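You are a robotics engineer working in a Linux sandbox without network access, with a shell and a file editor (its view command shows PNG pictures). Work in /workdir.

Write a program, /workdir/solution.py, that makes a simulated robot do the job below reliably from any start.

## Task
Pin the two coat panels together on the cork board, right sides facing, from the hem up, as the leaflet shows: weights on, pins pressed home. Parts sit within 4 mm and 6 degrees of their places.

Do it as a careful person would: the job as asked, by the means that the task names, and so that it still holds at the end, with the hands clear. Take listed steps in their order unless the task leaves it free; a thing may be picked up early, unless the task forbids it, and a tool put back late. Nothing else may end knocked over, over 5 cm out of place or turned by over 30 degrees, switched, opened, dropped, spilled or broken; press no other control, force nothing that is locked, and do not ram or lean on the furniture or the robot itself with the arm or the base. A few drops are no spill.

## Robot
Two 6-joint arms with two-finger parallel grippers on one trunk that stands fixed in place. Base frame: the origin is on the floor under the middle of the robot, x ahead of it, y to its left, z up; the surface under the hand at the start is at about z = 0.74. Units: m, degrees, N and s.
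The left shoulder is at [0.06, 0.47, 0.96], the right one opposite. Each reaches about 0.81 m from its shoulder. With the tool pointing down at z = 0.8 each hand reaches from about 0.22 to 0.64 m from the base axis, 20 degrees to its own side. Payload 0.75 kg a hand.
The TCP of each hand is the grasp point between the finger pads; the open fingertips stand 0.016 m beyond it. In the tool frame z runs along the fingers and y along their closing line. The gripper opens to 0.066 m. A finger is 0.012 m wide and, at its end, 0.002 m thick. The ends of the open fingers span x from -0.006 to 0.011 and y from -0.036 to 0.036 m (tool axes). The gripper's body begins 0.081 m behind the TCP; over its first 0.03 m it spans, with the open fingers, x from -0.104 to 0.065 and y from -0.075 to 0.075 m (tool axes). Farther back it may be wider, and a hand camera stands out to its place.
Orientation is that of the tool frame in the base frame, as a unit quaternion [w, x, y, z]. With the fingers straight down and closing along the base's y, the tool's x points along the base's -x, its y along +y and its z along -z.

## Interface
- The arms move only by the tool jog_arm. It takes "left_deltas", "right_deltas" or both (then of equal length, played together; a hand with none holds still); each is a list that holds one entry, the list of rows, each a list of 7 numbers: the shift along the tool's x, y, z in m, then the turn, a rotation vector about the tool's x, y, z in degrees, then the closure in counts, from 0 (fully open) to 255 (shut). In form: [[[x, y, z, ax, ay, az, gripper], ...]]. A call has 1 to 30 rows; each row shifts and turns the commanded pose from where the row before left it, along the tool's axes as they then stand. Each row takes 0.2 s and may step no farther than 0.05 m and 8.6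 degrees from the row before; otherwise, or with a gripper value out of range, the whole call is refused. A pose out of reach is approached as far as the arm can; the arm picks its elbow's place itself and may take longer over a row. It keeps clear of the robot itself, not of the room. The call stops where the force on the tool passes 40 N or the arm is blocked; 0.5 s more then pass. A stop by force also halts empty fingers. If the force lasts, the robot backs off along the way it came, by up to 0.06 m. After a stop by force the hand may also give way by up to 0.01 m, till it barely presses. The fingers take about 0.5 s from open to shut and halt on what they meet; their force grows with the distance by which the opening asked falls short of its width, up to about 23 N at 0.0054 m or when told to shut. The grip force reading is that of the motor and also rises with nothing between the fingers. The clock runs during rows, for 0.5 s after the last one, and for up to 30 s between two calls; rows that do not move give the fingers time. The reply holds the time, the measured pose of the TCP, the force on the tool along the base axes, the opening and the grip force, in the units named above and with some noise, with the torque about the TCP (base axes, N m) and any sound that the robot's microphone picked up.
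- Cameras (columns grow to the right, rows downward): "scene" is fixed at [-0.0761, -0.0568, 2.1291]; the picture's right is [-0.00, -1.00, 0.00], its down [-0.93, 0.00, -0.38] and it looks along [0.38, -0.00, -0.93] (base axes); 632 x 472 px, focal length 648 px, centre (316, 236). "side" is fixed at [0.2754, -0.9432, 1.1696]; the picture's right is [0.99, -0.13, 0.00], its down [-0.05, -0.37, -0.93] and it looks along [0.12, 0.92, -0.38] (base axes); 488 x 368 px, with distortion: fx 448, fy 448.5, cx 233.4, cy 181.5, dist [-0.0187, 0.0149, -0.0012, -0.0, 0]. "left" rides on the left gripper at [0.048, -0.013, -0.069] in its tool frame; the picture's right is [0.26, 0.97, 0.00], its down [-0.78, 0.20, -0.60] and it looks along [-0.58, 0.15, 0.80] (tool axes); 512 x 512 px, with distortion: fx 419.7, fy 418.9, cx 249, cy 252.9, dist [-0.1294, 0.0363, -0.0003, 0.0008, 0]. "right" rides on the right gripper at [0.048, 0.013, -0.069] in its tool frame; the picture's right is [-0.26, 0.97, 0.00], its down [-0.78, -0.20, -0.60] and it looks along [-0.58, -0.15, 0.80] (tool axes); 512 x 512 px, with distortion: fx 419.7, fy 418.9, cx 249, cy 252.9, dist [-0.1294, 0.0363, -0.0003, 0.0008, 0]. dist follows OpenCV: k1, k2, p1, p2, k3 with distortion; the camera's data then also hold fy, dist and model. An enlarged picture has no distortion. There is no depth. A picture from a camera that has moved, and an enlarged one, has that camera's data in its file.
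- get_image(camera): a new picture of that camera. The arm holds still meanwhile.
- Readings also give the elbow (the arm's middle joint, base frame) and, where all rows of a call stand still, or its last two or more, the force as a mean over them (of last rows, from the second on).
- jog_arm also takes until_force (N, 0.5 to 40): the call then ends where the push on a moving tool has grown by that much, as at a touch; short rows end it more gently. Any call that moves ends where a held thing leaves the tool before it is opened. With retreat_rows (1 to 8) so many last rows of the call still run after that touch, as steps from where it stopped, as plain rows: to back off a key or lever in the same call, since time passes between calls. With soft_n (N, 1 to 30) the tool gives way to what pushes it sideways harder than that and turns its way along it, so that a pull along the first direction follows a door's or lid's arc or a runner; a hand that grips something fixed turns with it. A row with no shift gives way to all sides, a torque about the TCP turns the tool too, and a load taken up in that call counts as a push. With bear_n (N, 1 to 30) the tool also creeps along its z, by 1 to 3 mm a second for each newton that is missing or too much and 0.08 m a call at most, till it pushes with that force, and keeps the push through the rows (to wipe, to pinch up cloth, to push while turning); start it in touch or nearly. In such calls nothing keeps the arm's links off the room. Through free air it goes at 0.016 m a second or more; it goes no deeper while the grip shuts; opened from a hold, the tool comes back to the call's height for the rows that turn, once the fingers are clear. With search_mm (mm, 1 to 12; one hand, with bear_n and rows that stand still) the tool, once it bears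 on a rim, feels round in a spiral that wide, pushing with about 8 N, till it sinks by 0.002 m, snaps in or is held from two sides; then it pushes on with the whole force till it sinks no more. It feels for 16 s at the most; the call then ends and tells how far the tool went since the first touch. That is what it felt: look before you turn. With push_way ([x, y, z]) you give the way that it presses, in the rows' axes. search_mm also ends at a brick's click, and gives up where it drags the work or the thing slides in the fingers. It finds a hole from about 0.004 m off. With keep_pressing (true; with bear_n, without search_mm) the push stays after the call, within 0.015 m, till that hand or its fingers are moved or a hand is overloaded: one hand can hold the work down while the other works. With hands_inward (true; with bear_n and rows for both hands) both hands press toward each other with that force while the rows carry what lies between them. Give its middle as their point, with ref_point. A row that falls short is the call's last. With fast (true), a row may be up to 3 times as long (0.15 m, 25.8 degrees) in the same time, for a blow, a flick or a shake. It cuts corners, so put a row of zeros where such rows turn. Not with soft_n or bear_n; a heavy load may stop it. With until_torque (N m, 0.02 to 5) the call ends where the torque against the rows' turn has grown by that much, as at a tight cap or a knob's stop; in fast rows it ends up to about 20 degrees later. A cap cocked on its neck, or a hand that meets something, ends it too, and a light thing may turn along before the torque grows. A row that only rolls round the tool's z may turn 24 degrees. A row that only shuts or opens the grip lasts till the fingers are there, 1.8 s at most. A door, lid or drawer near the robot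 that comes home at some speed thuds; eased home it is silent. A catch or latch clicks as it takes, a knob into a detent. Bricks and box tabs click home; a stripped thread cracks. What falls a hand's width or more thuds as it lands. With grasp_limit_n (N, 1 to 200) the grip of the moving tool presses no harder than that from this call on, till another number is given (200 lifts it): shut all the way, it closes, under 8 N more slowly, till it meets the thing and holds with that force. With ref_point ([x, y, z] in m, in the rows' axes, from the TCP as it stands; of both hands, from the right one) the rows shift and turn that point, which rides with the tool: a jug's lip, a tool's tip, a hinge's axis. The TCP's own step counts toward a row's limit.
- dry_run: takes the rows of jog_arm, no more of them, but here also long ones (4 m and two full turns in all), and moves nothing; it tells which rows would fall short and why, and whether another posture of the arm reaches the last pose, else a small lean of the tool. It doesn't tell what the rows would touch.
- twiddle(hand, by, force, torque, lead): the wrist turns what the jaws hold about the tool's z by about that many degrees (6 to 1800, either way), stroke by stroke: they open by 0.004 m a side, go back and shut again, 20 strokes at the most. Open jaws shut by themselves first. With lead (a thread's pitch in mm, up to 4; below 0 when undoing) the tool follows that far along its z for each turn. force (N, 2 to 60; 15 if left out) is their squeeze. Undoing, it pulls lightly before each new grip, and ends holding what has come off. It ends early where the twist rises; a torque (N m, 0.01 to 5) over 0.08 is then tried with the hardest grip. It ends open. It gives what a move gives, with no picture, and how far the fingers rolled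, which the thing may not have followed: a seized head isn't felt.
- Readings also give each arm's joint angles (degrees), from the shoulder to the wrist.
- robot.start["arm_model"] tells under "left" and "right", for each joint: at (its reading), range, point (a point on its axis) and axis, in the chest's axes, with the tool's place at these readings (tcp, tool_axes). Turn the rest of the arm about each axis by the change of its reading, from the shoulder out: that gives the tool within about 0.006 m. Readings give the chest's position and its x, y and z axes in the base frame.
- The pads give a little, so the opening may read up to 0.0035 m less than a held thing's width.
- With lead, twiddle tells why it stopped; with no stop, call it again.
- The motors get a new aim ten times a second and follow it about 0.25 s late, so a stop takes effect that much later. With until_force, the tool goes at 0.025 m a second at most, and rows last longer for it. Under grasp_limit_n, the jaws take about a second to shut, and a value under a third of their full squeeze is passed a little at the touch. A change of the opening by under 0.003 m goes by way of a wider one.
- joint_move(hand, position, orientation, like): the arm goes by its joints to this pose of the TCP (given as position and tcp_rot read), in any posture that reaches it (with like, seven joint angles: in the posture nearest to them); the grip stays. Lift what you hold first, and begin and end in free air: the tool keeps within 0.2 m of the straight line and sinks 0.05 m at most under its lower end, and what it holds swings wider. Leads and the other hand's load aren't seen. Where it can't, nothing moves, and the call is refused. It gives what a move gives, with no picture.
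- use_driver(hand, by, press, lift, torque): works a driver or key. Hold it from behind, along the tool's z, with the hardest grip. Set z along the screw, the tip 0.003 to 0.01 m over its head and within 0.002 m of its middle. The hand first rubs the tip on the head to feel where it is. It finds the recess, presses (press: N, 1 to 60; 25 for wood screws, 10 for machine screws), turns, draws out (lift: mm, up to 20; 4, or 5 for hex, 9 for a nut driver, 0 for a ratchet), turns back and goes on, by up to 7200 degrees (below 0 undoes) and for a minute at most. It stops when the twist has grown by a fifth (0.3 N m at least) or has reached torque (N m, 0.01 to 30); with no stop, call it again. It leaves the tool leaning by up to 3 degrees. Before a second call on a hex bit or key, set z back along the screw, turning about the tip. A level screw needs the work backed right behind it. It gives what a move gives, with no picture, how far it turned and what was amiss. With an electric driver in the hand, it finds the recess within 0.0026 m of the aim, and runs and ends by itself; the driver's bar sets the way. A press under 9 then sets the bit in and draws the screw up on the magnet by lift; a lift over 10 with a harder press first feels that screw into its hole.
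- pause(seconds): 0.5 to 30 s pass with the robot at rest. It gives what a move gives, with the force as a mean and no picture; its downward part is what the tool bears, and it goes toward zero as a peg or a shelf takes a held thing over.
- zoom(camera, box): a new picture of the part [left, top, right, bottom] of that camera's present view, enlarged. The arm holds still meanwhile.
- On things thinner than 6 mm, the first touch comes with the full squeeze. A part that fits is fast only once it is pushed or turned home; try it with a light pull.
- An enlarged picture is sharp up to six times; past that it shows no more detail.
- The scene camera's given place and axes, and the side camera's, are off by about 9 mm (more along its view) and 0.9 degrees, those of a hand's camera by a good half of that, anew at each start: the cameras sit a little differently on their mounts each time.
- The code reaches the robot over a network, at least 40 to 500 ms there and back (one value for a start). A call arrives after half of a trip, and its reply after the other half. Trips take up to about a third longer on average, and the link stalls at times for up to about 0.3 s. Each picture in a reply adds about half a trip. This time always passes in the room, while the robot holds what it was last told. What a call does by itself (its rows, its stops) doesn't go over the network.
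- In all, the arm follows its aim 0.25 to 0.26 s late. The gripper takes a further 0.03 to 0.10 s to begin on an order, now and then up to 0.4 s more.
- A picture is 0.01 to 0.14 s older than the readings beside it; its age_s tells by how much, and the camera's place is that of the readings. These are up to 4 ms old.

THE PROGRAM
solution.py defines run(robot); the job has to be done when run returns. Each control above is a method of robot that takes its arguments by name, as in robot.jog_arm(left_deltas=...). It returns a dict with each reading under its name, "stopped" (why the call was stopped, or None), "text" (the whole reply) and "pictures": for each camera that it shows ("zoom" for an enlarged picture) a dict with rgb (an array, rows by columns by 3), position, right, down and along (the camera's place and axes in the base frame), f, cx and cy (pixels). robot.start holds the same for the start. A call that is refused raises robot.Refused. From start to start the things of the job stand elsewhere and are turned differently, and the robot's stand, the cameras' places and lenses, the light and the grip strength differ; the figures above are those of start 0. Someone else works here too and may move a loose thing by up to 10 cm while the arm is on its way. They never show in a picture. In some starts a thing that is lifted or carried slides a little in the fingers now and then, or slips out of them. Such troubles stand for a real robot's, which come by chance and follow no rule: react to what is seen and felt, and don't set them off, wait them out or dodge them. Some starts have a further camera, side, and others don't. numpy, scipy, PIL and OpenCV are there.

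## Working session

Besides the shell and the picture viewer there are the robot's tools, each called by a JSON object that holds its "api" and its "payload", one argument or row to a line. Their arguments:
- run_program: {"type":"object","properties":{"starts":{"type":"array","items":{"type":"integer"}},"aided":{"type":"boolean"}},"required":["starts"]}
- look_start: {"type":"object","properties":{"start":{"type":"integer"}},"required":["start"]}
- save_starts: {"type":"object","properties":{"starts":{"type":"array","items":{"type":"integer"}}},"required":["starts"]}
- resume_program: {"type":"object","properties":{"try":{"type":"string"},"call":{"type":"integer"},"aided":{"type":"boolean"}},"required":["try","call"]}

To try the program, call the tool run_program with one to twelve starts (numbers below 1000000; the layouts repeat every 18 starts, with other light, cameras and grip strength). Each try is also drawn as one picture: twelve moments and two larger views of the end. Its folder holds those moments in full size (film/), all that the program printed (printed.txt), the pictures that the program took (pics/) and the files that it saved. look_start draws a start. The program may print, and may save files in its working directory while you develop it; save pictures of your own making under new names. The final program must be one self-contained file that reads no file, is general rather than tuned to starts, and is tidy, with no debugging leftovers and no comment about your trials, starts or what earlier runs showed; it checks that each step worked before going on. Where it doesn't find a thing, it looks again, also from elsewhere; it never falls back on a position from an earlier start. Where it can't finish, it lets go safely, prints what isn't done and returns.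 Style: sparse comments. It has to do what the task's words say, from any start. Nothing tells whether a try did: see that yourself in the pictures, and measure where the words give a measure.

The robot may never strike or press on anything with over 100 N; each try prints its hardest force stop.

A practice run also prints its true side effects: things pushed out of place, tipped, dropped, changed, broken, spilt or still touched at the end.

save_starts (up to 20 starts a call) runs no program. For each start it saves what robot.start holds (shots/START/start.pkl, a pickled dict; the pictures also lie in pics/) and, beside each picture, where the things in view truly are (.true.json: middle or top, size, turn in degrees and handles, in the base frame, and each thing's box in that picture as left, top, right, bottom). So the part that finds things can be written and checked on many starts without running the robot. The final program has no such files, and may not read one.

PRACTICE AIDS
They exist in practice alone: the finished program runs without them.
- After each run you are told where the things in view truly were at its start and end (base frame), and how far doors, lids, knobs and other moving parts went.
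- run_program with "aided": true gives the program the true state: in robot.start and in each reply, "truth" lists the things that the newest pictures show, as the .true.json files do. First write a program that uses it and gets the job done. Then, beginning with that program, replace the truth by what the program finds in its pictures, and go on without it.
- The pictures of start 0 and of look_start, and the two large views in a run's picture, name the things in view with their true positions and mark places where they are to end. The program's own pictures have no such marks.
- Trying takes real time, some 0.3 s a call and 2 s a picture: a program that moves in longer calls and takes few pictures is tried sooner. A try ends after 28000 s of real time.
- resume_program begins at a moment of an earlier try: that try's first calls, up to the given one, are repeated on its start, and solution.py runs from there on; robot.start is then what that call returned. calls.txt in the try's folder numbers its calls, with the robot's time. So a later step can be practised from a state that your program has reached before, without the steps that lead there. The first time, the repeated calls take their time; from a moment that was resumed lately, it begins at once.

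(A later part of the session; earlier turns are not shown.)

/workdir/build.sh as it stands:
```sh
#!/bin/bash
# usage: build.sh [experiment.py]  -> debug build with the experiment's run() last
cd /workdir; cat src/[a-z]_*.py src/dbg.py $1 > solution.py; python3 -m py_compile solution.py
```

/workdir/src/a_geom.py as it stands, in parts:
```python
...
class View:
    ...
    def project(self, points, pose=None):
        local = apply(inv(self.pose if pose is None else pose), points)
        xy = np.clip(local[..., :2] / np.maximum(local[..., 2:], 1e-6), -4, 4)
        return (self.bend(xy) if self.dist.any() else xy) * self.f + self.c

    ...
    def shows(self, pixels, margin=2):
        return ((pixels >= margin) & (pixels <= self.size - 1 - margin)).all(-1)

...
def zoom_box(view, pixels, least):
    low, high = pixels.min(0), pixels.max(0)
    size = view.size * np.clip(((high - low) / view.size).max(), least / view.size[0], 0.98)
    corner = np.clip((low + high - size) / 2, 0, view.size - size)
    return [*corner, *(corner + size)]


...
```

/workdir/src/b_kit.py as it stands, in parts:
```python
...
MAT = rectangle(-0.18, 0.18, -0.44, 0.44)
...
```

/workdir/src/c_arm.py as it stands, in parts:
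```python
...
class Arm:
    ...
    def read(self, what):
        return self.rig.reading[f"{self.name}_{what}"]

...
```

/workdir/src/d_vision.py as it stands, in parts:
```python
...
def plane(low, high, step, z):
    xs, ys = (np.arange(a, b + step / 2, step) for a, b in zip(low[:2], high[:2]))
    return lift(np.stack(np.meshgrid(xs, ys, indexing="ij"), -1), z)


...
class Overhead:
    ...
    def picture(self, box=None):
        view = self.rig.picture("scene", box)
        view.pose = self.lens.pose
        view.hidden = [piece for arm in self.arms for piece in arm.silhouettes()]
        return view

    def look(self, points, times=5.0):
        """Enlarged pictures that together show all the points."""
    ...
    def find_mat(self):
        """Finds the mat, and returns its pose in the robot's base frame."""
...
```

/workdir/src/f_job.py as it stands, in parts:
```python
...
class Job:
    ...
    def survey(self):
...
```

```bash
cd /workdir && cat src/d_vision.py src/f_job.py src/dbg.py exp/e1.py mont.py
```

```text
# ---------------------------------------------------------------- seeing

TEXEL = 0.0005
ON_TABLE = np.array([0.02, 0.02, 1e-5, 1e-5, 1e-5, 0.2])


def greenness(rgb):
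    return (rgb[..., 1] - rgb[..., 0]) / (rgb[..., 1] + rgb[..., 0] + 10)


def plane(low, high, step, z):
    xs, ys = (np.arange(a, b + step / 2, step) for a, b in zip(low[:2], high[:2]))
    return lift(np.stack(np.meshgrid(xs, ys, indexing="ij"), -1), z)


def mosaic(views, points):
    """The colours of a raster of points as the views show them, and where any does."""
    total, weight = np.zeros(points.shape, np.float32), np.zeros(points.shape[:2], np.float32)
    step = norm(points[0, 1] - points[0, 0])
    for view in views:
        rows, columns = np.nonzero(view.shows(view.project(points[::8, ::8]), -30))
        if len(rows):
            part = tuple(slice(max(8 * i.min() - 8, 0), 8 * i.max() + 9) for i in (rows, columns))
            pixels = view.project(points[part])
            w = np.clip(np.minimum(pixels, view.size - 1 - pixels).min(-1), 0, 40) * view.clear(pixels)
            smooth = blur(view.rgb, max(0.3, 0.4 * step / view.pixel_size(points[part]).min()))
            total[part] += sample(smooth, pixels) * w[..., None]
            weight[part] += w
    return total / np.maximum(weight, 1e-6)[..., None], weight > 0


def detail(rgb, mask, limit):
    """Fine contrast, free of lighting, within a mask."""
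    mask = cv2.erode(mask.astype(np.uint8), np.ones((5, 5))).astype(np.float32)
    level = np.log(rgb.mean(2) + 8) * mask
    fine, coarse = (blur(level, s) / (blur(mask, s) + 1e-4) for s in (0.8, 4))
    return np.clip(fine - coarse, -limit, limit) * mask, mask


class Pattern:
    """A flat texture whose patches can be found again in pictures."""

    def __init__(self, texture, cells, green):
        self.texture, self.green = texture, green
        self.cells = np.array([(i, j) for i in cells[0] for j in cells[1]])
        self.places = lift(self.cells * TEXEL)

    def match(self, view, pose, reach, least=0.45, half=16):
        """The patches that were found, and their pixels."""
        world = apply(pose, lift(self.cells * TEXEL))
        steepness = np.maximum(unit(view.pose[:3, 3] - world)[:, 2], 1e-3)
        chosen = np.nonzero(view.clear(view.project(world)) & (view.pixel_size(world) / steepness < 0.0016))[0]
        found, places, r = [], [], int(reach / TEXEL)
        if len(chosen):
            low, high = self.cells[chosen].min(0) - r - half, self.cells[chosen].max(0) + r + half
            rgb, mask = mosaic([view], apply(pose, plane(low * TEXEL, high * TEXEL, TEXEL, 0)))
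            if self.green:
                mask &= greenness(blur(rgb, 1.5)) > 0.025
            image, mask = detail(rgb, mask, 0.06 if self.green else 0.25)
            for k in chosen:
                (i, j), (a, b) = self.cells[k] - low, self.cells[k] + np.array(self.texture.shape) // 2
                if mask[i - half:i + half, j - half:j + half].mean() < 0.75:
                    continue
                score = cv2.matchTemplate(image[i - r - half:i + r + half + 1, j - r - half:j + r + half + 1],
                                          self.texture[a - half:a + half + 1, b - half:b + half + 1],
                                          cv2.TM_CCOEFF_NORMED)
                u, v = np.unravel_index(score.argmax(), score.shape)
                if score[u, v] > least and 0 < min(u, v) and max(u, v) < 2 * r:
                    found.append(k)
                    places.append(self.cells[k] - r + peaks(np.array([score[:, v], score[u]]))[0])
        return np.array(found, int), view.project(apply(pose, lift(np.reshape(places, (-1, 2)) * TEXEL)))


def grid_pattern():
    n, (a, b) = round(GRID / TEXEL), np.round(MAT[2] / TEXEL).astype(int)
    lines = np.zeros((2 * a + 1, 2 * b + 1), np.float32)
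    lines[n:-n:n, n:-n] = lines[n:-n, n:-n:n] = 1
    return Pattern(blur(lines, 1) - blur(lines, 4), (range(n - a, a, n), range(n - b, b, n)), True)


def cork_pattern(views, board):
    rgb, seen = mosaic(views, apply(board, plane(BOARD[0], BOARD[2], TEXEL, 0)))
    return Pattern(detail(rgb, seen, 0.25)[0], (range(-260, 313, 38), range(-170, 171, 34)), False)


def camera_from(sightings, guess, prior, sigma):
    """A camera's pose from (view, points, pixels); also the inlier count and covariance."""
    def residuals(x):
        return np.concatenate([(v.project(p, twisted(prior, x)) - px).ravel() for v, p, px in sightings]) / 0.4

    x, misfit, covariance = fit(residuals, twist_between(prior, guess), sigma)
    return twisted(prior, x), int((norm(misfit.reshape(-1, 2)) < 3).sum()), covariance


def consistent(view, points, pixels):
    """Which matches on one plane agree with each other."""
    if len(points) < 8:
        return np.zeros(len(points), bool)
    seen = view.ground(pixels, points[0, 2])
    inliers = cv2.findHomography(points[:, :2] * 1000, seen[:, :2] * 1000, cv2.RANSAC, 1.0)[1]
    return np.zeros(len(points), bool) if inliers is None else inliers.ravel() > 0


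def find_shape(likeness, points, polygon, yaws, border=0.008):
    """Best (score, pose) of a polygon on a raster that is 1 on the thing and 0 off it."""
    step = norm(points[0, 1] - points[0, 0])
    n = int((norm(polygon).max() + border) / step) + 2
    padded = cv2.copyMakeBorder(likeness.astype(np.float32), n, n, n, n, cv2.BORDER_CONSTANT, value=0)
    best = -1, None
    for yaw in yaws:
        shape = np.zeros((2 * n + 1, 2 * n + 1), np.float32)
        corners = (polygon @ rot(Z, yaw)[:2, :2].T / step + n)[:, ::-1]
        cv2.fillPoly(shape, [np.round(corners * 16).astype(np.int32)], 1, shift=4)
        ring = cv2.dilate(shape, np.ones((3, 3)), iterations=int(border / step)) - shape
        score = cv2.matchTemplate(padded, shape / shape.sum() - 0.6 * ring / ring.sum(), cv2.TM_CCORR)
        at = np.unravel_index(score.argmax(), score.shape)
        if score[at] > best[0]:
            best = score[at], frame(points[at], rot(Z, yaw))
    return best


def edges(view, points, normals, tangents, reach):
    """Going outward across an outline: the first clear edge's pixel, its normal, and if there is one."""
    middle = view.project(points)
    along = unit(view.project(points + 1e-4 * tangents) - middle)
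    across = np.c_[along[:, 1], -along[:, 0]]
    scale = ((view.project(points + 1e-4 * normals) - middle) * across).sum(1) / 1e-4
    across *= np.sign(scale)[:, None]
    span = np.maximum(abs(scale) * reach, 2.5)
    steps = np.arange(-np.ceil(span.max()) - 2, np.ceil(span.max()) + 2.1, 0.5)
    colours = sample(view.soft, middle[:, None] + across[:, None] * steps[:, None])
    strength = norm(np.gradient(colours, axis=1)) * 2 / (colours.mean(2) + 40)
    strength[abs(steps) > span[:, None] + 1] = 0
    inner = strength[:, 1:-1]
    crest = (inner >= strength[:, :-2]) & (inner > strength[:, 2:]) & (abs(steps[1:-1]) <= span[:, None])
    crest &= inner > np.maximum(0.4 * (inner * crest).max(1, keepdims=True), 0.035)
    first = crest.argmax(1)
    offset = steps[first] + 0.5 * peaks(strength[np.arange(len(first))[:, None], first[:, None] + np.arange(3)])[0]
    pixels = middle + across * offset[:, None]
    return pixels, across, crest.any(1) & view.clear(pixels)


def trace(views, outline, pose, sigma, reaches, prior=None):
    """Fits a thing's outline to the edges in the views, with doubts sigma along its own axes.

    Returns the pose, the share of the visible outline that fits, and the doubts that remain.
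    """
    prior = pose if prior is None else prior
    x = twist_between(np.eye(4), inv(prior) @ pose)
    share, covariance = 0.0, np.diag(np.square(sigma))
    for reach in reaches:
        found, visible = [], 0
        for view in views:
            points, normals, tangents, slack = outline(apply(inv(pose), view.pose[:3, 3]), reach, pose)
            keep = view.clear(view.project(apply(pose, points)))
            if keep.sum() > 2:
                world, turn = apply(pose, points[keep]), pose[:3, :3].T
                pixels, across, good = edges(view, world, normals[keep] @ turn, tangents[keep] @ turn, reach)
                noise = np.hypot(0.3, slack[keep] / view.pixel_size(world))
                found.append((view, points[keep][good], pixels[good], (across / noise[:, None])[good]))
                visible += keep.sum()
        if sum(len(f[1]) for f in found) < 8:
            return pose, 0.0, np.asarray(sigma)

        def residuals(t):
            at = prior @ twisted(np.eye(4), t)
            return np.concatenate([((v.project(apply(at, p)) - px) * n).sum(1) for v, p, px, n in found])

        x, misfit, covariance = fit(residuals, x, sigma, rounds=5)
        pose, share = prior @ twisted(np.eye(4), x), (abs(misfit) < 2.5).sum() / visible
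    return pose, share, np.sqrt(np.diag(covariance))


def board_outline(eye, reach, pose):
    points, normals = walk(BOARD, 0.008)
    slack = np.where(((eye - points) * normals).sum(1) > 0, 0.002, 0.0004)
    if reach < 0.0045:
        dots, inward = rims(DOTS, 0.0049, 12)
        points, normals, slack = np.r_[points, dots], np.r_[normals, -inward], np.r_[slack, [0.00015] * len(dots)]
    return points, normals, np.cross(Z, normals), slack


class Panel:
    def __init__(self, name, polygon, layer):
        self.name, self.polygon = name, polygon
        self.seat = frame(Z * THICK * (layer + 0.5))
        self.pose = None
        self.cover = None
        moments = cv2.moments((polygon * 1000).astype(np.float32))
        self.centre = mm(moments["m10"], moments["m01"], 0) / moments["m00"]

    def outline(self, eye, reach, pose):
        points, normals = walk(self.polygon, 0.004)
        top = np.sign(eye[2]) * THICK / 2
        wall = np.clip((unit(eye - points) * normals).sum(1), 0, 1)
        points[:, 2] = np.where(wall > 0, 0, top)
        slack = 0.00025 + wall * THICK / 2
        if reach < 0.0025:
            rim, inward = rims(HOLES, 0.00205, 12)
            points, normals = np.r_[points, lift(rim, top)], np.r_[normals, inward]
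            slack = np.r_[slack, [0.0001] * len(rim)]
        keep = np.ones(len(points), bool)
        if self.cover is not None and self.cover.pose is not None:
            keep = outside(self.cover.polygon, apply(inv(self.cover.pose) @ pose, points)) > reach + 0.001
        return points[keep], normals[keep], np.cross(Z, normals)[keep], slack[keep]

    def corners(self, margin=0.0):
        points, normals = walk(self.polygon, 0.01)
        return apply(self.pose, points + margin * normals)

    def span(self, x):
        """Middle and width of the panel at this distance along it."""
        points = walk(self.polygon, 0.0005)[0]
        y = points[abs(points[:, 0] - x) < 0.003, 1]
        return np.array([x, (y.min() + y.max()) / 2, 0]), y.max() - y.min()


class Overhead:
    """The fixed camera, set against the mat."""

    def __init__(self, rig):
        self.rig = rig
        self.lens = View(rig.robot.start["pictures"]["scene"])
        self.grid = grid_pattern()
        self.arms = []

    def picture(self, box=None):
        view = self.rig.picture("scene", box)
        view.pose = self.lens.pose
        view.hidden = [piece for arm in self.arms for piece in arm.silhouettes()]
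        return view

    def look(self, points, times=5.0):
        """Enlarged pictures that together show all the points."""
        pixels = self.lens.project(points)
        pixels, size, views = pixels[self.lens.shows(pixels)], self.lens.size / times - 6, []
        while len(pixels):
            axis = np.argmax(np.ptp(pixels, axis=0) / size)
            first = pixels[pixels[:, axis].argmin()]
            options = []
            for part in np.linspace(0, 1, 21):
                corner = first - size * part * (np.arange(2) != axis) - 1e-6
                options.append(((pixels >= corner) & (pixels <= corner + size + 1e-5)).all(1))
            taken = max(options, key=np.sum)
            views.append(self.picture(zoom_box(self.lens, np.r_[pixels[taken] - 3, pixels[taken] + 3],
                                               self.lens.size[0] / 6)))
            pixels = pixels[~taken]
        return views

    def find_mat(self):
        """Finds the mat, and returns its pose in the robot's base frame."""
        view = self.rig.picture("scene")
        points = plane((0.05, -0.85), (1.0, 0.85), 0.005, MAT_ABOVE_FLOOR)
        green = (greenness(mosaic([view], points)[0]) > 0.04).astype(np.uint8)
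        green = cv2.morphologyEx(cv2.morphologyEx(green, cv2.MORPH_OPEN, np.ones((3, 3))),
                                 cv2.MORPH_CLOSE, np.ones((9, 9)))
        score, mat = find_shape(green, points, MAT, np.arange(-30, 30.1, 1), 0.016)
        if score < 0.3:
            return None
        rim, normals = walk(MAT, 0.01)
        outline = rim, normals, np.cross(Z, normals), np.full(len(rim), 0.002)
        mat = trace([view], lambda *_: outline, mat, ON_TABLE, (0.015, 0.008))[0]
        self.lens.pose = prior = inv(mat) @ view.given
        views = self.look(plane(MAT[0], MAT[2], 0.01, 0).reshape(-1, 3), 4.5)
        grid = self.grid
        for reach in (0.008, 0.002):
            matches = [(v, *grid.match(v, np.eye(4), reach, 0.35, 18)) for v in views]
            self.lens.pose, count, _ = camera_from([(v, grid.places[k], px) for v, k, px in matches],
                                                   self.lens.pose, prior, [0.02] * 6)
            for v in views:
                v.pose = self.lens.pose
        if count < 80:
            return None
        # The printed lines are not quite evenly spaced.
        found = np.concatenate([k for _, k, _ in matches])
        seen = np.concatenate([v.ground(px, 0) for v, _, px in matches])
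        for axis in (0, 1):
            for line in np.unique(grid.cells[:, axis]):
                on = grid.cells[found, axis] == line
                if on.sum() > 3:
                    grid.places[grid.cells[:, axis] == line, axis] = np.median(seen[on, axis])
        return mat, views


def find_board(views):
    points = plane(MAT[0] - 0.12, MAT[2] + 0.12, 0.004, CORK)
    rgb = mosaic(views, points)[0]
    cork = (greenness(rgb) < -0.09) & (rgb[..., 2] < 0.8 * rgb[..., 1])
    score, pose = find_shape(cork, points, BOARD, np.arange(-60, 61, 2))
    return pose if score > 0.3 else None


def find_panel(views, panel, colour):
    """Rough poses of a panel, either way up, best first."""
    points = plane(MAT[0] - 0.1, MAT[2] + 0.06, 0.003, CORK)
    rgb = mosaic(views, points)[0]
    options = []
    for flip in (np.eye(3), rot(X, 180)):
        score, pose = find_shape(colour(rgb, points), points, panel.polygon @ flip[:2, :2], np.arange(0, 360, 3))
        options.append((score, pose @ frame(rotation=flip)))
    return [pose for _, pose in sorted(options, key=lambda o: -o[0])]


def pale(rgb, points):
    on_mat = (abs(points[..., :2]) < MAT[2]).all(-1)
    return np.clip((rgb[..., 2] / np.percentile(rgb[on_mat][:, 2], 97.5) - 0.7) / 0.2, 0, 1)


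# ---------------------------------------------------------------- the job

class Job:
    def __init__(self, robot):
        self.rig = Rig(robot)
        self.left, self.right = self.arms = [Arm(self.rig, name) for name in ("left", "right")]
        self.overhead = Overhead(self.rig)
        self.wide, self.narrow = Panel("wide panel", WIDE, 0), Panel("narrow panel", NARROW, 1)
        self.wide.cover = self.narrow
        self.board = self.cork = None

    def park(self, arm):
        q = np.array([arm.side * 58, -12, 112, 0, 70, 0.0])
        if abs(arm.q - q).max() > 5:
            arm.jump(q)

    def survey(self):
        for arm in self.arms:
            self.park(arm)
        mat, views = self.overhead.find_mat()
        for arm in self.arms:
            arm.stand = inv(mat) @ arm.shoulder
        self.overhead.arms = self.arms
        self.board, share, _ = trace(views, board_outline, find_board(views), ON_TABLE, (0.008, 0.004, 0.0015))
        log('board', share, show(self.board))  # DBG
        self.cork = cork_pattern(views, self.board)
        for panel in (self.wide, self.narrow):
            panel.pose, share, _ = trace(views, panel.outline, find_panel(views, panel, pale)[0], ON_TABLE, (0.008, 0.004, 0.002, 0.001))
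            log(panel.name, share, show(panel.pose))  # DBG
        return views

    def fix(self, arm):
        """Finds the hand camera's true pose from the cork and the mat, and recalibrates."""
        view, grid = arm.photo(), self.overhead.grid
        prior, sigma = view.pose, [0.03] * 3 + [0.1] * 3
        if arm.doubt_at(view.q) > 0.002:
            found, pixels = self.cork.match(view, self.board, 0.045)
            points = apply(self.board, self.cork.places[found])
            good = consistent(view, points, pixels)
            if good.sum() < 10:
                return False
            view.pose = camera_from([(view, points[good], pixels[good])], prior, prior, sigma)[0]
        for reach in (0.006, 0.002):
            (a, on_cork), (b, on_mat) = self.cork.match(view, self.board, reach), grid.match(view, np.eye(4), reach, 0.4, 18)
            sightings = [(view, apply(self.board, self.cork.places[a]), on_cork), (view, grid.places[b], on_mat)]
            view.pose, count, covariance = camera_from(sightings, view.pose, prior, sigma)
        log('fix', arm.name, view.q.round(), len(a), len(b), count, 'doubt', round(arm.doubt_at(view.q) * 1000, 1), 'surprise', show(inv(prior) @ view.pose))  # DBG
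        if count < max(12, 0.6 * (len(a) + len(b))):
            return False
        arm.calibrate(view.q, view.pose, covariance)
        return True

    def viewpoints(self, arm, targets):
        """Postures in which the hand camera looks at one of the targets from well above."""
        sight = arm.mount[:3, :3] @ unit(np.array([0, -0.3, 1]))
        options = []
        for target in targets:
            for yaw in range(-135, 136, 45):
                for tilt in (-30, 0, 30):
                    for bank in (-25, 0, 25):
                        turn = lean(arm.bearing(target) + yaw, tilt) @ rot(X, bank)
                        ray = turn @ sight
                        pose = placing(arm.mount[:3, 3], target + ray * 0.17 / ray[2], turn)
                        q = arm.solve(pose)
                        if q is not None and ray[2] < -0.55 and abs(q[3]) < 75:
                            hand = apply(pose, np.concatenate(hand_points(FULL_OPENING)))
                            if hand[:, 2].min() > 0.075 and abs(hand[:, 0]).max() < 0.22:
                                options.append(q)
        return options

    def calibrate(self, arm):
        over_cork = self.viewpoints(arm, apply(self.board, mm((-70, 20 * arm.side, 0), (50, 20 * arm.side, 0))))
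        over_mat = self.viewpoints(arm, [(x, arm.side * y, 0) for x in (-0.07, 0.07) for y in (0.25, 0.34)])
        for options, count in ((over_cork, 5), (over_cork + over_mat, 9)):
            for _ in range(2 * count):
                if len(arm.fixes) < count and options:
                    if arm.fixes:
                        k = np.argmax([arm.doubt_at(q) for q in options])
                    else:
                        k = np.argmin([abs(q[3]) + abs(q[5]) + abs(q[1] + q[2] + q[4] - 180) for q in options])
                    arm.jump(options.pop(k))
                    self.fix(arm)
import time, pickle
np.set_printoptions(precision=2, suppress=True, linewidth=220)
LOG = open('log.txt', 'w'); T0 = time.time(); NC = [0]
def log(*a): print('[%d %.0f/%.0f]' % (NC[0], time.time() - T0, time.process_time()), *[round(float(v), 3) if isinstance(v, (float, np.floating)) else v for v in a], file=LOG, flush=True)
def show(T): return '%s %s' % ((T[:3, 3] * 1000).round(1), np.degrees(turn_of(T)).round(1))
_call = Rig.call
def call(self, control, **k):
    NC[0] += 1
    try: r = _call(self, control, **k)
    except Exception as e:
        log('REFUSED', control, e); raise
    if r.get('stopped'): log('STOPPED', control, r['stopped'])
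    extra = [l for l in r['text'].split('\n') if 'clock' in r and not l.startswith(('clock', 'left_', 'right_', 'chest', 'left joints', 'right joints'))]
    if extra: log('NOTE', control, extra)
    if r.get('truth'): self.truth = r['truth']
    return r
Rig.call = call
def side(job, P, k=6):
    if 'side' not in job.rig.robot.start['pictures']: return
    v = View(job.rig.robot.start['pictures']['side']); v.pose = job.right.stand @ inv(job.right.shoulder) @ v.given
    job.rig.picture('side', zoom_box(v, v.project(np.array([P])), v.size[0] / k))
def armstate(a, goal=None):
    log('  ', a.name, 'q', a.q.round(1), 'tip', (apply(a.pose, TIP) * 1000).round(1), '' if goal is None else ('miss', ((apply(a.pose, TIP) - apply(goal, TIP)) * 1000).round(1).tolist(), np.degrees(twist_between(goal, a.pose)[3:]).round(1).tolist()), 'F', a.read('force'), 'open', a.opening, a.read('gripper_force'))
def run(robot):
    job = Job(robot); views = job.survey()
    for arm in job.arms:
        job.calibrate(arm); log(arm.errors * 1000, arm.learnt)
        if arm is job.left: job.park(arm)
    a = job.right
    for P, tilt in ((mm(-100, -300, 60), -38), (mm(0, -400, 60), 0), (mm(-120, -50, 60), 52), (mm(20, -30, 60), 52)):
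        goal = placing(TIP, P, lean(a.bearing(P) + (90 if tilt < 0 else 0), tilt))
        a.jump(a.solve(shifted(goal, Z * .03))); armstate(a, shifted(goal, Z * .03))
        for k in range(4): a.glide(goal); armstate(a, goal)
        goal = shifted(goal, -Z * .008); a.glide(goal, step=.002); log('down'); armstate(a, goal)
        log(a.learnt.ravel())
import sys
from PIL import Image, ImageDraw
def mont(out, files, cols, scale=1.0):
    ims=[Image.open(f).convert('RGB') for f in files]
    if scale!=1: ims=[i.resize((int(i.width*scale),int(i.height*scale)),Image.LANCZOS) for i in ims]
    w=max(i.width for i in ims);h=max(i.height for i in ims)
    rows=(len(ims)+cols-1)//cols
    M=Image.new('RGB',(w*cols,h*rows))
    d=ImageDraw.Draw(M)
    for k,i in enumerate(ims):
        M.paste(i,((k%cols)*w,(k//cols)*h))
        d.text(((k%cols)*w+3,(k//cols)*h+2),'/'.join(files[k].split('/')[-3:]).replace('pics/','').replace('.png',''),fill=(0,255,255))
    M.save(out)
if __name__=='__main__':
    mont(sys.argv[1],sys.argv[4:],int(sys.argv[2]),float(sys.argv[3]))
```

View /workdir/start0/pics/000_scene.png

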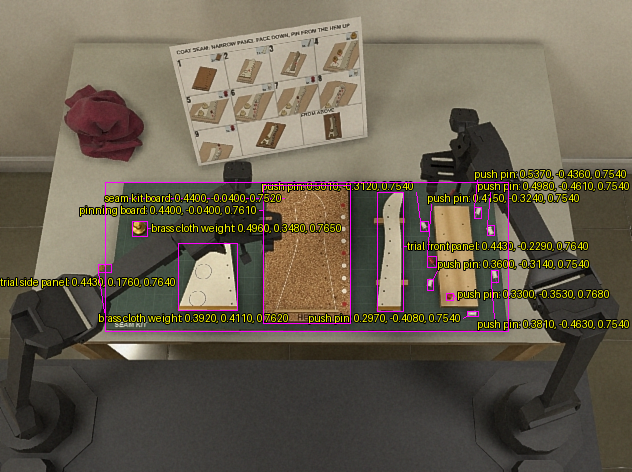

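```bash
cd /workdir && d=$(ls -d runs/* | tail -1); echo $d; ls $d $d/pics | head -80; cat $d/log.txt | cut -c1-220
```

```text
runs/007_start1
runs/007_start1:
calls.txt
film
film.png
log.txt
pics
printed.txt
solution.py

runs/007_start1/pics:
000_left.json
000_left.png
000_right.json
000_right.png
000_scene.json
000_scene.png
000_side.json
000_side.png
003_scene.json
003_scene.png
004_zoom.json
004_zoom.png
005_zoom.json
005_zoom.png
006_zoom.json
006_zoom.png
007_zoom.json
007_zoom.png
008_zoom.json
008_zoom.png
009_zoom.json
009_zoom.png
010_zoom.json
010_zoom.png
011_zoom.json
011_zoom.png
012_zoom.json
012_zoom.png
013_zoom.json
013_zoom.png
014_zoom.json
014_zoom.png
015_zoom.json
015_zoom.png
016_zoom.json
016_zoom.png
020_left.json
020_left.png
022_left.json
022_left.png
025_left.json
025_left.png
027_left.json
027_left.png
030_left.json
030_left.png
032_left.json
032_left.png
035_left.json
035_left.png
038_left.json
038_left.png
041_left.json
041_left.png
045_right.json
045_right.png
047_right.json
047_right.png
050_right.json
050_right.png
052_right.json
052_right.png
055_right.json
055_right.png
057_right.json
057_right.png
060_right.json
060_right.png
062_right.json
062_right.png
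[16 13/5] board 0.97 [ 0.5 -0.9 16. ] [-0. -0. -0.]
[16 14/6] wide panel 0.813 [  0.1 215.1  16. ] [ 0.  -0.  -0.2]
[16 14/6] narrow panel 0.444 [   9.2 -218.5   16. ] [180.    0.2  -0. ]
[18 19/7] fix left [-44.  45.  58.  -0.  77.  -0.] 111 17 128 doubt 43.8 surprise [ 2.5 -7.3 -4.2] [ 0.8 -1.6 -6.1]
[20 22/8] fix left [ -36.   35.   88.   -5.   19. -137.] 68 20 87 doubt 18.8 surprise [-4.   3.1  1.2] [ 0.1  0.4 -0.2]
[22 25/9] fix left [-16.  55.  41. -35. 101.  77.] 91 0 91 doubt 4.5 surprise [ 0.6 -1.8  0.9] [ 0.2 -0.  -0.6]
[24 28/9] fix left [-19.  14. 112. -49.  49.  63.] 72 17 89 doubt 1.3 surprise [ 0.8 -1.5 -0.3] [-0.2 -0.2  0. ]
[26 31/10] fix left [ -26.   64.   31.  -37.   97. -111.] 57 23 79 doubt 0.5 surprise [-0.3 -0.1  0.3] [-0.1  0.2 -0.1]
[28 34/11] fix left [ 21.  52.  50. -34.  96.  81.] 0 53 53 doubt 0.7 surprise [-0.1 -0.6  0.4] [ 0. -0.  0.]
[30 37/11] fix left [ 27.  28.  93. -31.  84.  99.] 0 61 61 doubt 0.4 surprise [-0.3 -0.   0.3] [0.  0.  0.1]
[32 40/12] fix left [ -50.   46.   60.   32.   95. -161.] 0 31 31 doubt 0.4 surprise [ 0.8 -0.1  0. ] [-0.1 -0.1 -0.1]
[34 44/13] fix left [ 15.  56.  39. -28.  97. 112.] 0 69 69 doubt 0.3 surprise [ 0.3 -0.4  0.4] [-0.  -0.1 -0.1]
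[34 44/13] [ -8.96   8.72  -0.9   -5.02  -0.98   0.51  28.94  -4.5    3.   -92.18  -6.28 -19.49  -1.97  -0.33   5.42  -5.45   1.3   -0.34] [[-0.07  0.09 -0.19 -0.02  0.08  0.01]
 [ 0.02  0.26 -0.3  -0.01 -0.   -0.01]]
[37 48/14] fix right [46. 37. 72. -1. 41.  2.] 96 8 103 doubt 44.3 surprise [13.6 -1.7  2.9] [-1.3 -1.1  1.7]
[39 51/15] fix right [  44.   48.   61.   -2.   32. -141.] 126 12 138 doubt 18.1 surprise [5.7 5.3 5. ] [-0.5 -0.4 -0.3]
[41 53/15] fix right [  41.   54.   41.   22.   72. -151.] 61 6 67 doubt 4.2 surprise [-2.1  2.6  2.4] [-0.5 -0.7 -1.2]
[43 56/15] fix right [ 32.  28.  90.  45.  52. -52.] 77 8 83 doubt 1.0 surprise [-0.6 -0.1 -0.4] [-0.3  0.2  0. ]
[45 58/16] fix right [ 30.  60.  27.  26.  78. -62.] 117 0 117 doubt 0.8 surprise [-0.5  0.1 -0.3] [ 0.1  0.1 -0. ]
[47 61/17] fix right [ -8.  33.  84.  32.  86. -95.] 0 14 14 doubt 0.8 surprise [2.7 1.4 2.5] [ 0.4 -0.4 -0.2]
[49 65/17] fix right [ 54.  49.  55. -32.  97. 159.] 0 10 8 doubt 0.6 surprise [-1.1 -2.2 -2.5] [-0.3 -0.1 -0.4]
[51 68/18] fix right [ -7.  63.  27.  36. 105. -74.] 0 21 18 doubt 0.6 surprise [1.3 0.  0.7] [ 0.2 -0.1 -0. ]
[53 72/18] fix right [ 47.  60.  33. -15. 108.  54.] 0 7 5 doubt 0.5 surprise [ 9.8 -6.5 -2.1] [-1.2 -1.7 -1.1]
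[55 75/19] fix right [ 52.  36.  75. -27.  84. 123.] 0 21 14 doubt 0.5 surprise [ 1.3 -1.4 -2.6] [ 0.  -0.1 -0.3]
[57 80/19] fix right [  -2.    6.  124.   41.   47. -100.] 0 15 12 doubt 0.4 surprise [-1.  -2.5 -0.1] [-0.7  0.  -0.1]
[57 80/20] [-11.28   4.31   1.06   4.82  -1.41  -0.02  -1.15   9.42  -2.95   0.41 -23.3   31.98  -4.14   1.82   4.69   6.51  -2.13   0.48] [[-0.02 -0.07 -0.26 -0.16 -0.16  0.11]
 [ 0.04  0.31  0.16  0.05  0.11  0.04]]
[58 82/20]    right q [ 47.9  33.5  91.  -38.5  73.2 -58.1] tip [-100.7 -300.8   89.3] ('miss', [-0.7, -0.8, -0.7], [0.2, 0.1, -0.2]) F [-3.9, -4.9, 1.0] open 0.066 0.2
[59 83/20]    right q [ 48.2  37.1  91.3 -39.6  70.7 -55.5] tip [-101.7 -299.9   60.2] ('miss', [-1.7, 0.1, 0.2], [-0.4, 0.1, -0.1]) F [-2.5, -3.3, -1.0] open 0.066 0.1
[60 85/20]    right q [ 48.2  36.9  91.6 -39.9  70.2 -55.4] tip [-100.7 -299.5   60.3] ('miss', [-0.7, 0.5, 0.3], [-0.1, -0.2, 0.3]) F [3.2, 4.2, -2.1] open 0.066 0.1
[61 86/20]    right q [ 47.9  36.9  91.4 -39.7  70.4 -55.7] tip [ -99.4 -301.4   60.7] ('miss', [0.6, -1.4, 0.7], [-0.1, 0.0, 0.0]) F [-0.8, 0.5, 0.9] open 0.066 0.0
[62 87/20]    right q [ 47.9  36.9  91.4 -39.8  70.2 -55.4] tip [ -98.9 -301.1   60.7] ('miss', [1.1, -1.1, 0.7], [-0.0, -0.3, -0.1]) F [-1.8, -3.3, 0.0] open 0.066 0.0
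[63 88/20] down
[63 88/20]    right q [ 47.9  38.1  91.3 -39.9  69.5 -55. ] tip [ -99.1 -300.6   51.7] ('miss', [0.9, -0.6, -0.3], [-0.0, 0.0, -0.0]) F [-0.6, -1.5, -1.3] open 0.066 0.0
[63 88/20] [ 0.03 -0.   -0.26  0.07 -0.1  -0.09  0.    0.38 -0.   -0.03 -0.01  0.01]
[64 90/20]    right q [15.2 35.9 75.8 -0.5 69.1 -2.7] tip [   1.  -399.9   90.4] ('miss', [1.0, 0.1, 0.4], [-0.1, -0.3, 0.3]) F [-0.5, -1.0, -2.4] open 0.066 0.1
[65 91/20]    right q [15.1 38.4 77.6 -0.3 65.2 -2.5] tip [  -0.7 -400.3   60.6] ('miss', [-0.7, -0.3, 0.6], [-0.0, 0.1, -0.0]) F [-0.9, 0.1, -1.1] open 0.066 0.0
[66 92/20]    right q [15.1 38.5 77.2 -0.3 65.3 -2.5] tip [   0.9 -399.5   61.3] ('miss', [0.9, 0.5, 1.3], [0.0, -0.1, -0.0]) F [-4.8, -2.6, -1.7] open 0.066 0.0
[67 93/20]    right q [15.2 38.5 77.4 -0.4 64.8 -2.5] tip [   1.4 -399.6   59.8] ('miss', [1.4, 0.4, -0.2], [-0.0, -0.3, 0.1]) F [2.9, 0.9, -0.7] open 0.066 0.0
[68 94/20]    right q [15.  38.5 77.7 -0.2 65.  -2.8] tip [  -0.8 -400.5   59.2] ('miss', [-0.8, -0.5, -0.8], [0.1, 0.1, 0.2]) F [-2.5, -0.5, -1.5] open 0.066 0.0
[69 96/20] down
[69 96/20]    right q [15.1 39.3 77.7 -0.2 64.2 -2.7] tip [  -0.4 -399.9   51.4] ('miss', [-0.4, 0.1, -0.6], [0.0, 0.2, 0.2]) F [4.4, 0.9, -0.6] open 0.066 0.0
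[69 96/20] [ 0.03 -0.02 -0.32  0.05 -0.06  0.11 -0.01  0.38  0.22 -0.07 -0.16  0.01]
[70 97/20]    right q [52.7 33.2 99.8 -9.7 -3.9  6.8] tip [-120.1  -48.8   89.4] ('miss', [-0.1, 1.2, -0.6], [0.1, -0.1, -0.1]) F [3.6, 6.1, -4.2] open 0.066 0.1
[71 99/20]    right q [ 52.4  36.9 100.   -8.6  -7.8   5.4] tip [-120.1  -49.8   60.6] ('miss', [-0.1, 0.2, 0.6], [0.1, -0.1, 0.2]) F [-1.3, -3.4, 1.3] open 0.066 0.0
[72 100/20]    right q [ 52.4  37.3  99.7 -10.   -7.7   6.7] tip [-120.1  -49.2   58.2] ('miss', [-0.1, 0.8, -1.8], [-0.1, 0.1, 0.4]) F [-0.4, 0.7, -0.9] open 0.066 0.0
[73 101/20]    right q [52.4 37.  99.8 -7.9 -7.8  5. ] tip [-119.1  -49.8   60.6] ('miss', [0.9, 0.2, 0.6], [0.3, 0.0, -0.1]) F [2.6, 3.0, -1.0] open 0.066 0.0
[74 101/20]    right q [ 52.6  37.  100.   -6.6  -7.9   3.7] tip [-120.9  -49.6   59.9] ('miss', [-0.9, 0.4, -0.1], [0.1, -0.1, -0.0]) F [0.8, 2.8, -1.0] open 0.066 0.0
[75 103/20] down
[75 103/20]    right q [ 52.4  38.  100.   -9.   -9.1   5.7] tip [-121.1  -49.5   52.2] ('miss', [-1.1, 0.5, 0.2], [0.2, -0.0, 0.4]) F [-0.3, 0.0, -2.1] open 0.066 0.0
[75 103/20] [ 0.   -0.15 -0.28  0.05  0.07  0.11  0.05  0.29  0.23 -0.07  0.19  0.01]
[76 104/20]    right q [44.6 50.3 65.4  4.7 13.4 -7.4] tip [ 18.3 -29.9  90.3] ('miss', [-1.7, 0.1, 0.3], [0.1, -0.1, 0.2]) F [-6.7, -6.5, 1.2] open 0.066 0.1
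[77 105/20]    right q [44.5 53.9 64.6  5.1 10.8 -7.8] tip [ 20.7 -30.2  60.1] ('miss', [0.7, -0.2, 0.1], [-0.0, -0.0, -0.0]) F [-0.8, -1.1, -0.4] open 0.066 0.0
[78 106/20]    right q [44.6 53.7 65.2  5.  10.3 -7.6] tip [ 19.1 -30.5  59.6] ('miss', [-0.9, -0.5, -0.4], [0.1, -0.0, -0.1]) F [2.5, 2.6, -2.4] open 0.066 0.1
[79 107/20]    right q [44.4 53.7 65.2  6.7 10.4 -9.4] tip [ 20.  -31.3  59.7] ('miss', [-0.0, -1.3, -0.3], [0.1, -0.0, 0.1]) F [5.4, 5.6, -1.5] open 0.066 0.1
[80 108/20]    right q [44.5 53.7 64.7  4.8 11.1 -7.5] tip [ 20.6 -31.3  60.6] ('miss', [0.6, -1.3, 0.6], [-0.2, 0.2, -0.1]) F [-0.6, -0.7, 0.1] open 0.066 0.0
[81 110/20] down
[81 110/20]    right q [44.6 54.9 64.5  5.6  9.9 -8.1] tip [ 19.7 -29.2  51.6] ('miss', [-0.3, 0.8, -0.4], [0.1, 0.0, -0.0]) F [1.4, 2.3, 0.0] open 0.066 0.0
[81 110/20] [-0.    0.03 -0.56  0.05  0.17  0.11  0.14  0.38 -0.07 -0.07  0.38  0.01]
```

```bash
cd /workdir && d=runs/007_start1; ls $d/pics/*right.png; python3 mont.py tmp/m.png 4 0.7 $d/pics/003_scene.png $d/pics/0{04,05,06,07,08,09,10,11,12,13,14}_zoom.png; python3 mont.py tmp/m2.png 4 0.8 $(ls $d/pics/*right.png | tail -8)
```

```text
runs/007_start1/pics/000_right.png
runs/007_start1/pics/045_right.png
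runs/007_start1/pics/047_right.png
runs/007_start1/pics/050_right.png
runs/007_start1/pics/052_right.png
runs/007_start1/pics/055_right.png
runs/007_start1/pics/057_right.png
runs/007_start1/pics/060_right.png
runs/007_start1/pics/062_right.png
runs/007_start1/pics/065_right.png
runs/007_start1/pics/067_right.png
runs/007_start1/pics/070_right.png
```

View /workdir/tmp/m.png

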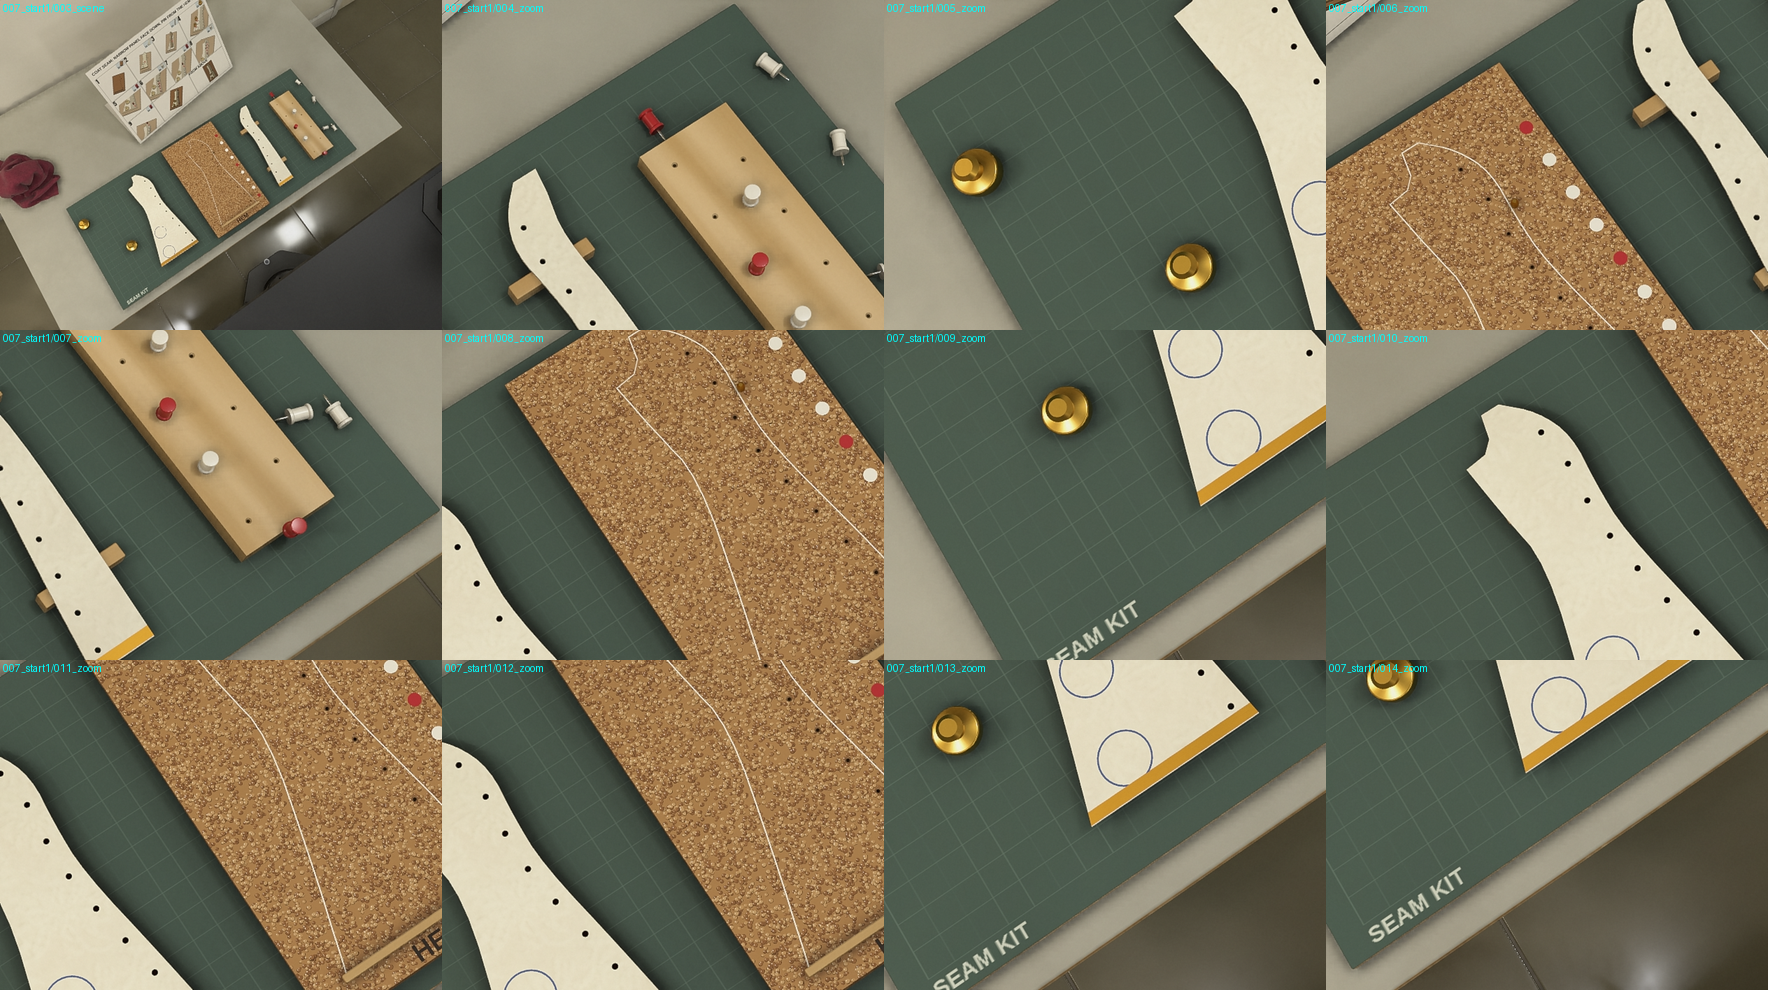

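View /workdir/tmp/m2.png

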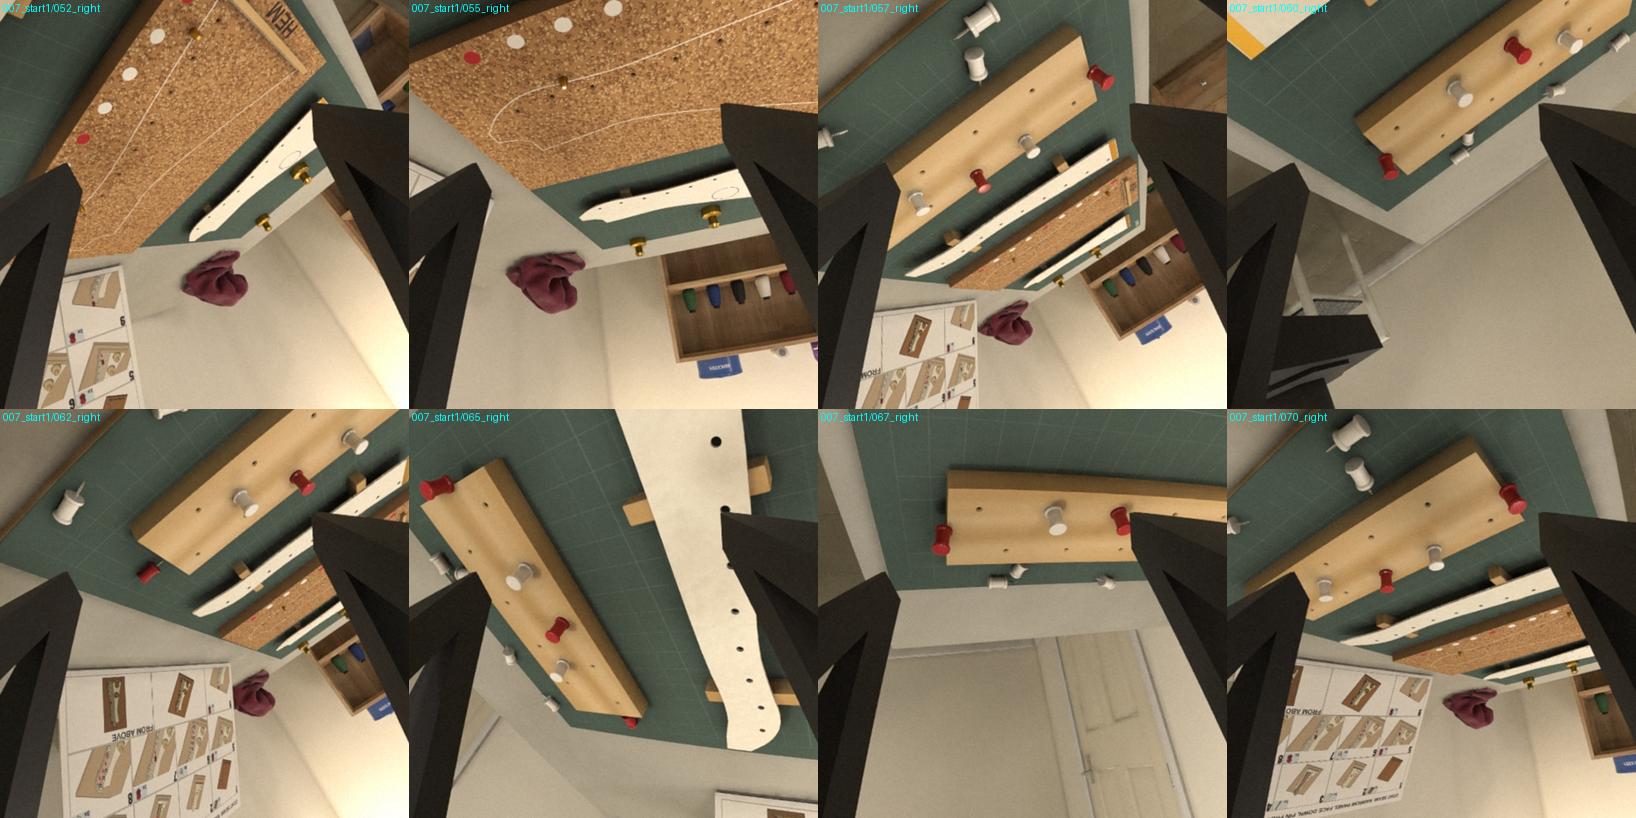

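```bash
cd /workdir && cat runs/007_start1/pics/004_zoom.json; echo; head -20 runs/007_start1/calls.txt | cut -c1-200; cat shots/1/pics/000_scene.true.json 2>/dev/null | head -c 2500; ls shots/1 shots/1/*; ls runs; ls runs/006_start0/pics | head -40
```

```text
{"position": [0.2738, 0.2091, 1.9414], "right": [-0.5601, -0.8284, 0.0], "down": [-0.796, 0.5382, -0.277], "along": [0.2295, -0.1552, -0.9609], "f": 2430.7, "cx": -26.9, "cy": 623.7, "age_s": 0.129}
1 2.9 s joint_move
2 4.5 s joint_move
3 4.7 s get_image
4 5.4 s zoom
5 5.8 s zoom
6 6.1 s zoom
7 6.5 s zoom
8 6.9 s zoom
9 7.2 s zoom
10 7.6 s zoom
11 8.0 s zoom
12 8.4 s zoom
13 8.8 s zoom
14 9.1 s zoom
15 9.5 s zoom
16 9.9 s zoom
17 17.9 s joint_move
18 18.1 s get_image
19 21.9 s joint_move
20 22.1 s get_image
{"time_s": 0.0, "things": [{"name": "trial side panel", "centre": [0.543, 0.276, 0.764], "size": [0.13, 0.286, 0.002], "yaw": -90.0, "tilt": 0, "foot_top_z": [0.763, 0.765], "box": [184, 250, 258, 382]}, {"name": "trial front panel", "centre": [0.543, -0.129, 0.764], "size": [0.072, 0.286, 0.002], "yaw": 90.0, "tilt": 180, "foot_top_z": [0.763, 0.765], "box": [343, 151, 419, 266]}, {"name": "brass cloth weight", "centre": [0.504, 0.384, 0.765], "size": [0.032, 0.032, 0.033], "yaw": 87.0, "tilt": 0, "foot_top_z": [0.749, 0.782], "box": [181, 344, 197, 359]}, {"name": "brass cloth weight", "centre": [0.642, 0.473, 0.765], "size": [0.032, 0.032, 0.033], "yaw": -106.0, "tilt": 0, "foot_top_z": [0.749, 0.782], "box": [112, 313, 129, 329]}, {"name": "push pin", "centre": [0.407, -0.273, 0.768], "size": [0.011, 0.011, 0.028], "yaw": 72.0, "tilt": 10, "foot_top_z": [0.753, 0.783], "box": [460, 216, 468, 222]}, {"name": "push pin", "centre": [0.464, -0.363, 0.754], "size": [0.011, 0.011, 0.028], "yaw": -92.0, "tilt": 90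, "foot_top_z": [0.748, 0.761], "box": [473, 177, 482, 187]}, {"name": "push pin", "centre": [0.48, -0.253, 0.768], "size": [0.011, 0.011, 0.028], "yaw": -90.0, "tilt": 0, "foot_top_z": [0.754, 0.782], "box": [433, 194, 440, 202]}, {"name": "push pin", "centre": [0.478, -0.334, 0.754], "size": [0.011, 0.011, 0.028], "yaw": -19.0, "tilt": 90, "foot_top_z": [0.748, 0.761], "box": [458, 179, 470, 186]}, {"name": "push pin", "centre": [0.53, -0.253, 0.768], "size": [0.011, 0.011, 0.028], "yaw": -90.0, "tilt": 0, "foot_top_z": [0.754, 0.782], "box": [420, 177, 426, 185]}, {"name": "push pin", "centre": [0.574, -0.368, 0.754], "size": [0.011, 0.011, 0.028], "yaw": 61.0, "tilt": 90, "foot_top_z": [0.748, 0.761], "box": [446, 138, 452, 148]}, {"name": "push pin", "centre": [0.576, -0.282, 0.769], "size": [0.011, 0.011, 0.028], "yaw": 73.0, "tilt": 6, "foot_top_z": [0.754, 0.783], "box": [418, 156, 424, 163]}, {"name": "push pin", "centre": [0.655, -0.368, 0.754], "size": [0.011, 0.011, 0.028], "yaw": 104.0, "tilt": 90, "foot_top_z": [0.748, 0.761], "box": [422, 114, 432, 122]}, {"name": "push pin", "centre": [0.667, -0.263, 0.754], "size": [0.011, 0.011, 0.028], "yaw": -91.0, "tilt": 90, "foot_top_z": [0.748, 0.761], "box": [385, 131, 393, 141]}, {"name": "pinning board", "centre": [0.54, 0.06, 0.761], "size": [0.19, 0.33, 0.024], "yaw": -90.0, "tilt": 0, "foot_top_z": [0.749, 0.773], "box": [231, 174, 386, 341]}, {"name": "seam kit board", "centre": [0.54, shots/1/start.pkl

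shots/1:
pics
start.pkl

shots/1/pics:
000_left.json
000_left.png
000_left.true.json
000_right.json
000_right.png
000_right.true.json
000_scene.json
000_scene.png
000_scene.true.json
000_side.json
000_side.png
000_side.true.json
002_start0
004_start0
005_start0
006_start0
006_start14
006_start9
007_start1
000_left.json
000_left.png
000_right.json
000_right.png
000_scene.json
000_scene.png
000_side.json
000_side.png
004_scene.json
004_scene.png
005_zoom.json
005_zoom.png
006_zoom.json
006_zoom.png
007_zoom.json
007_zoom.png
008_zoom.json
008_zoom.png
009_zoom.json
009_zoom.png
010_zoom.json
010_zoom.png
011_zoom.json
011_zoom.png
012_zoom.json
012_zoom.png
013_zoom.json
013_zoom.png
014_zoom.json
014_zoom.png
016_zoom.json
016_zoom.png
017_zoom.json
017_zoom.png
018_zoom.json
018_zoom.png
019_zoom.json
019_zoom.png
020_zoom.json
020_zoom.png
```

```bash
cd /workdir && python3 - <<'E'
import re
p='src/d_vision.py'; s=open(p).read()
a=s.index('    def look(self, points, times=5.0):'); b=s.index('    def find_mat(self):')
s=s[:a]+'''    def look(self, points, times=5.0):
        """Enlarged pictures that together show all the points."""
        pixels = self.lens.project(np.reshape(points, (-1, 3)))
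        pixels, size = pixels[self.lens.shows(pixels)], self.lens.size / times - 8

        def strips(part, axis):
            if not len(part):
                return []
            along = part[:, axis] - part[:, axis].min()
            index = (along * (along.max() // size[axis] + 1) / (along.max() + 1e-6)).astype(int)
            return [part[index == k] for k in np.unique(index)]

        tiles = min(([tile for strip in strips(pixels, a) for tile in strips(strip, 1 - a)] for a in (0, 1)), key=len)
        return [self.picture(zoom_box(self.lens, np.r_[tile - 4, tile + 4], self.lens.size[0] / 6)) for tile in tiles]

'''+s[b:]
s=s.replace("views = self.look(plane(MAT[0], MAT[2], 0.01, 0).reshape(-1, 3), 4.5)","views = self.look(plane(MAT[0] - 0.04, MAT[2] + (0.08, 0.06), 0.005, 0), 4.0)")
open(p,'w').write(s)
E
cat > exp/e2.py <<'E'
def run(robot):
    job = Job(robot); views = job.survey()
E
./build.sh exp/e2.py
```

```text
(no output)
```

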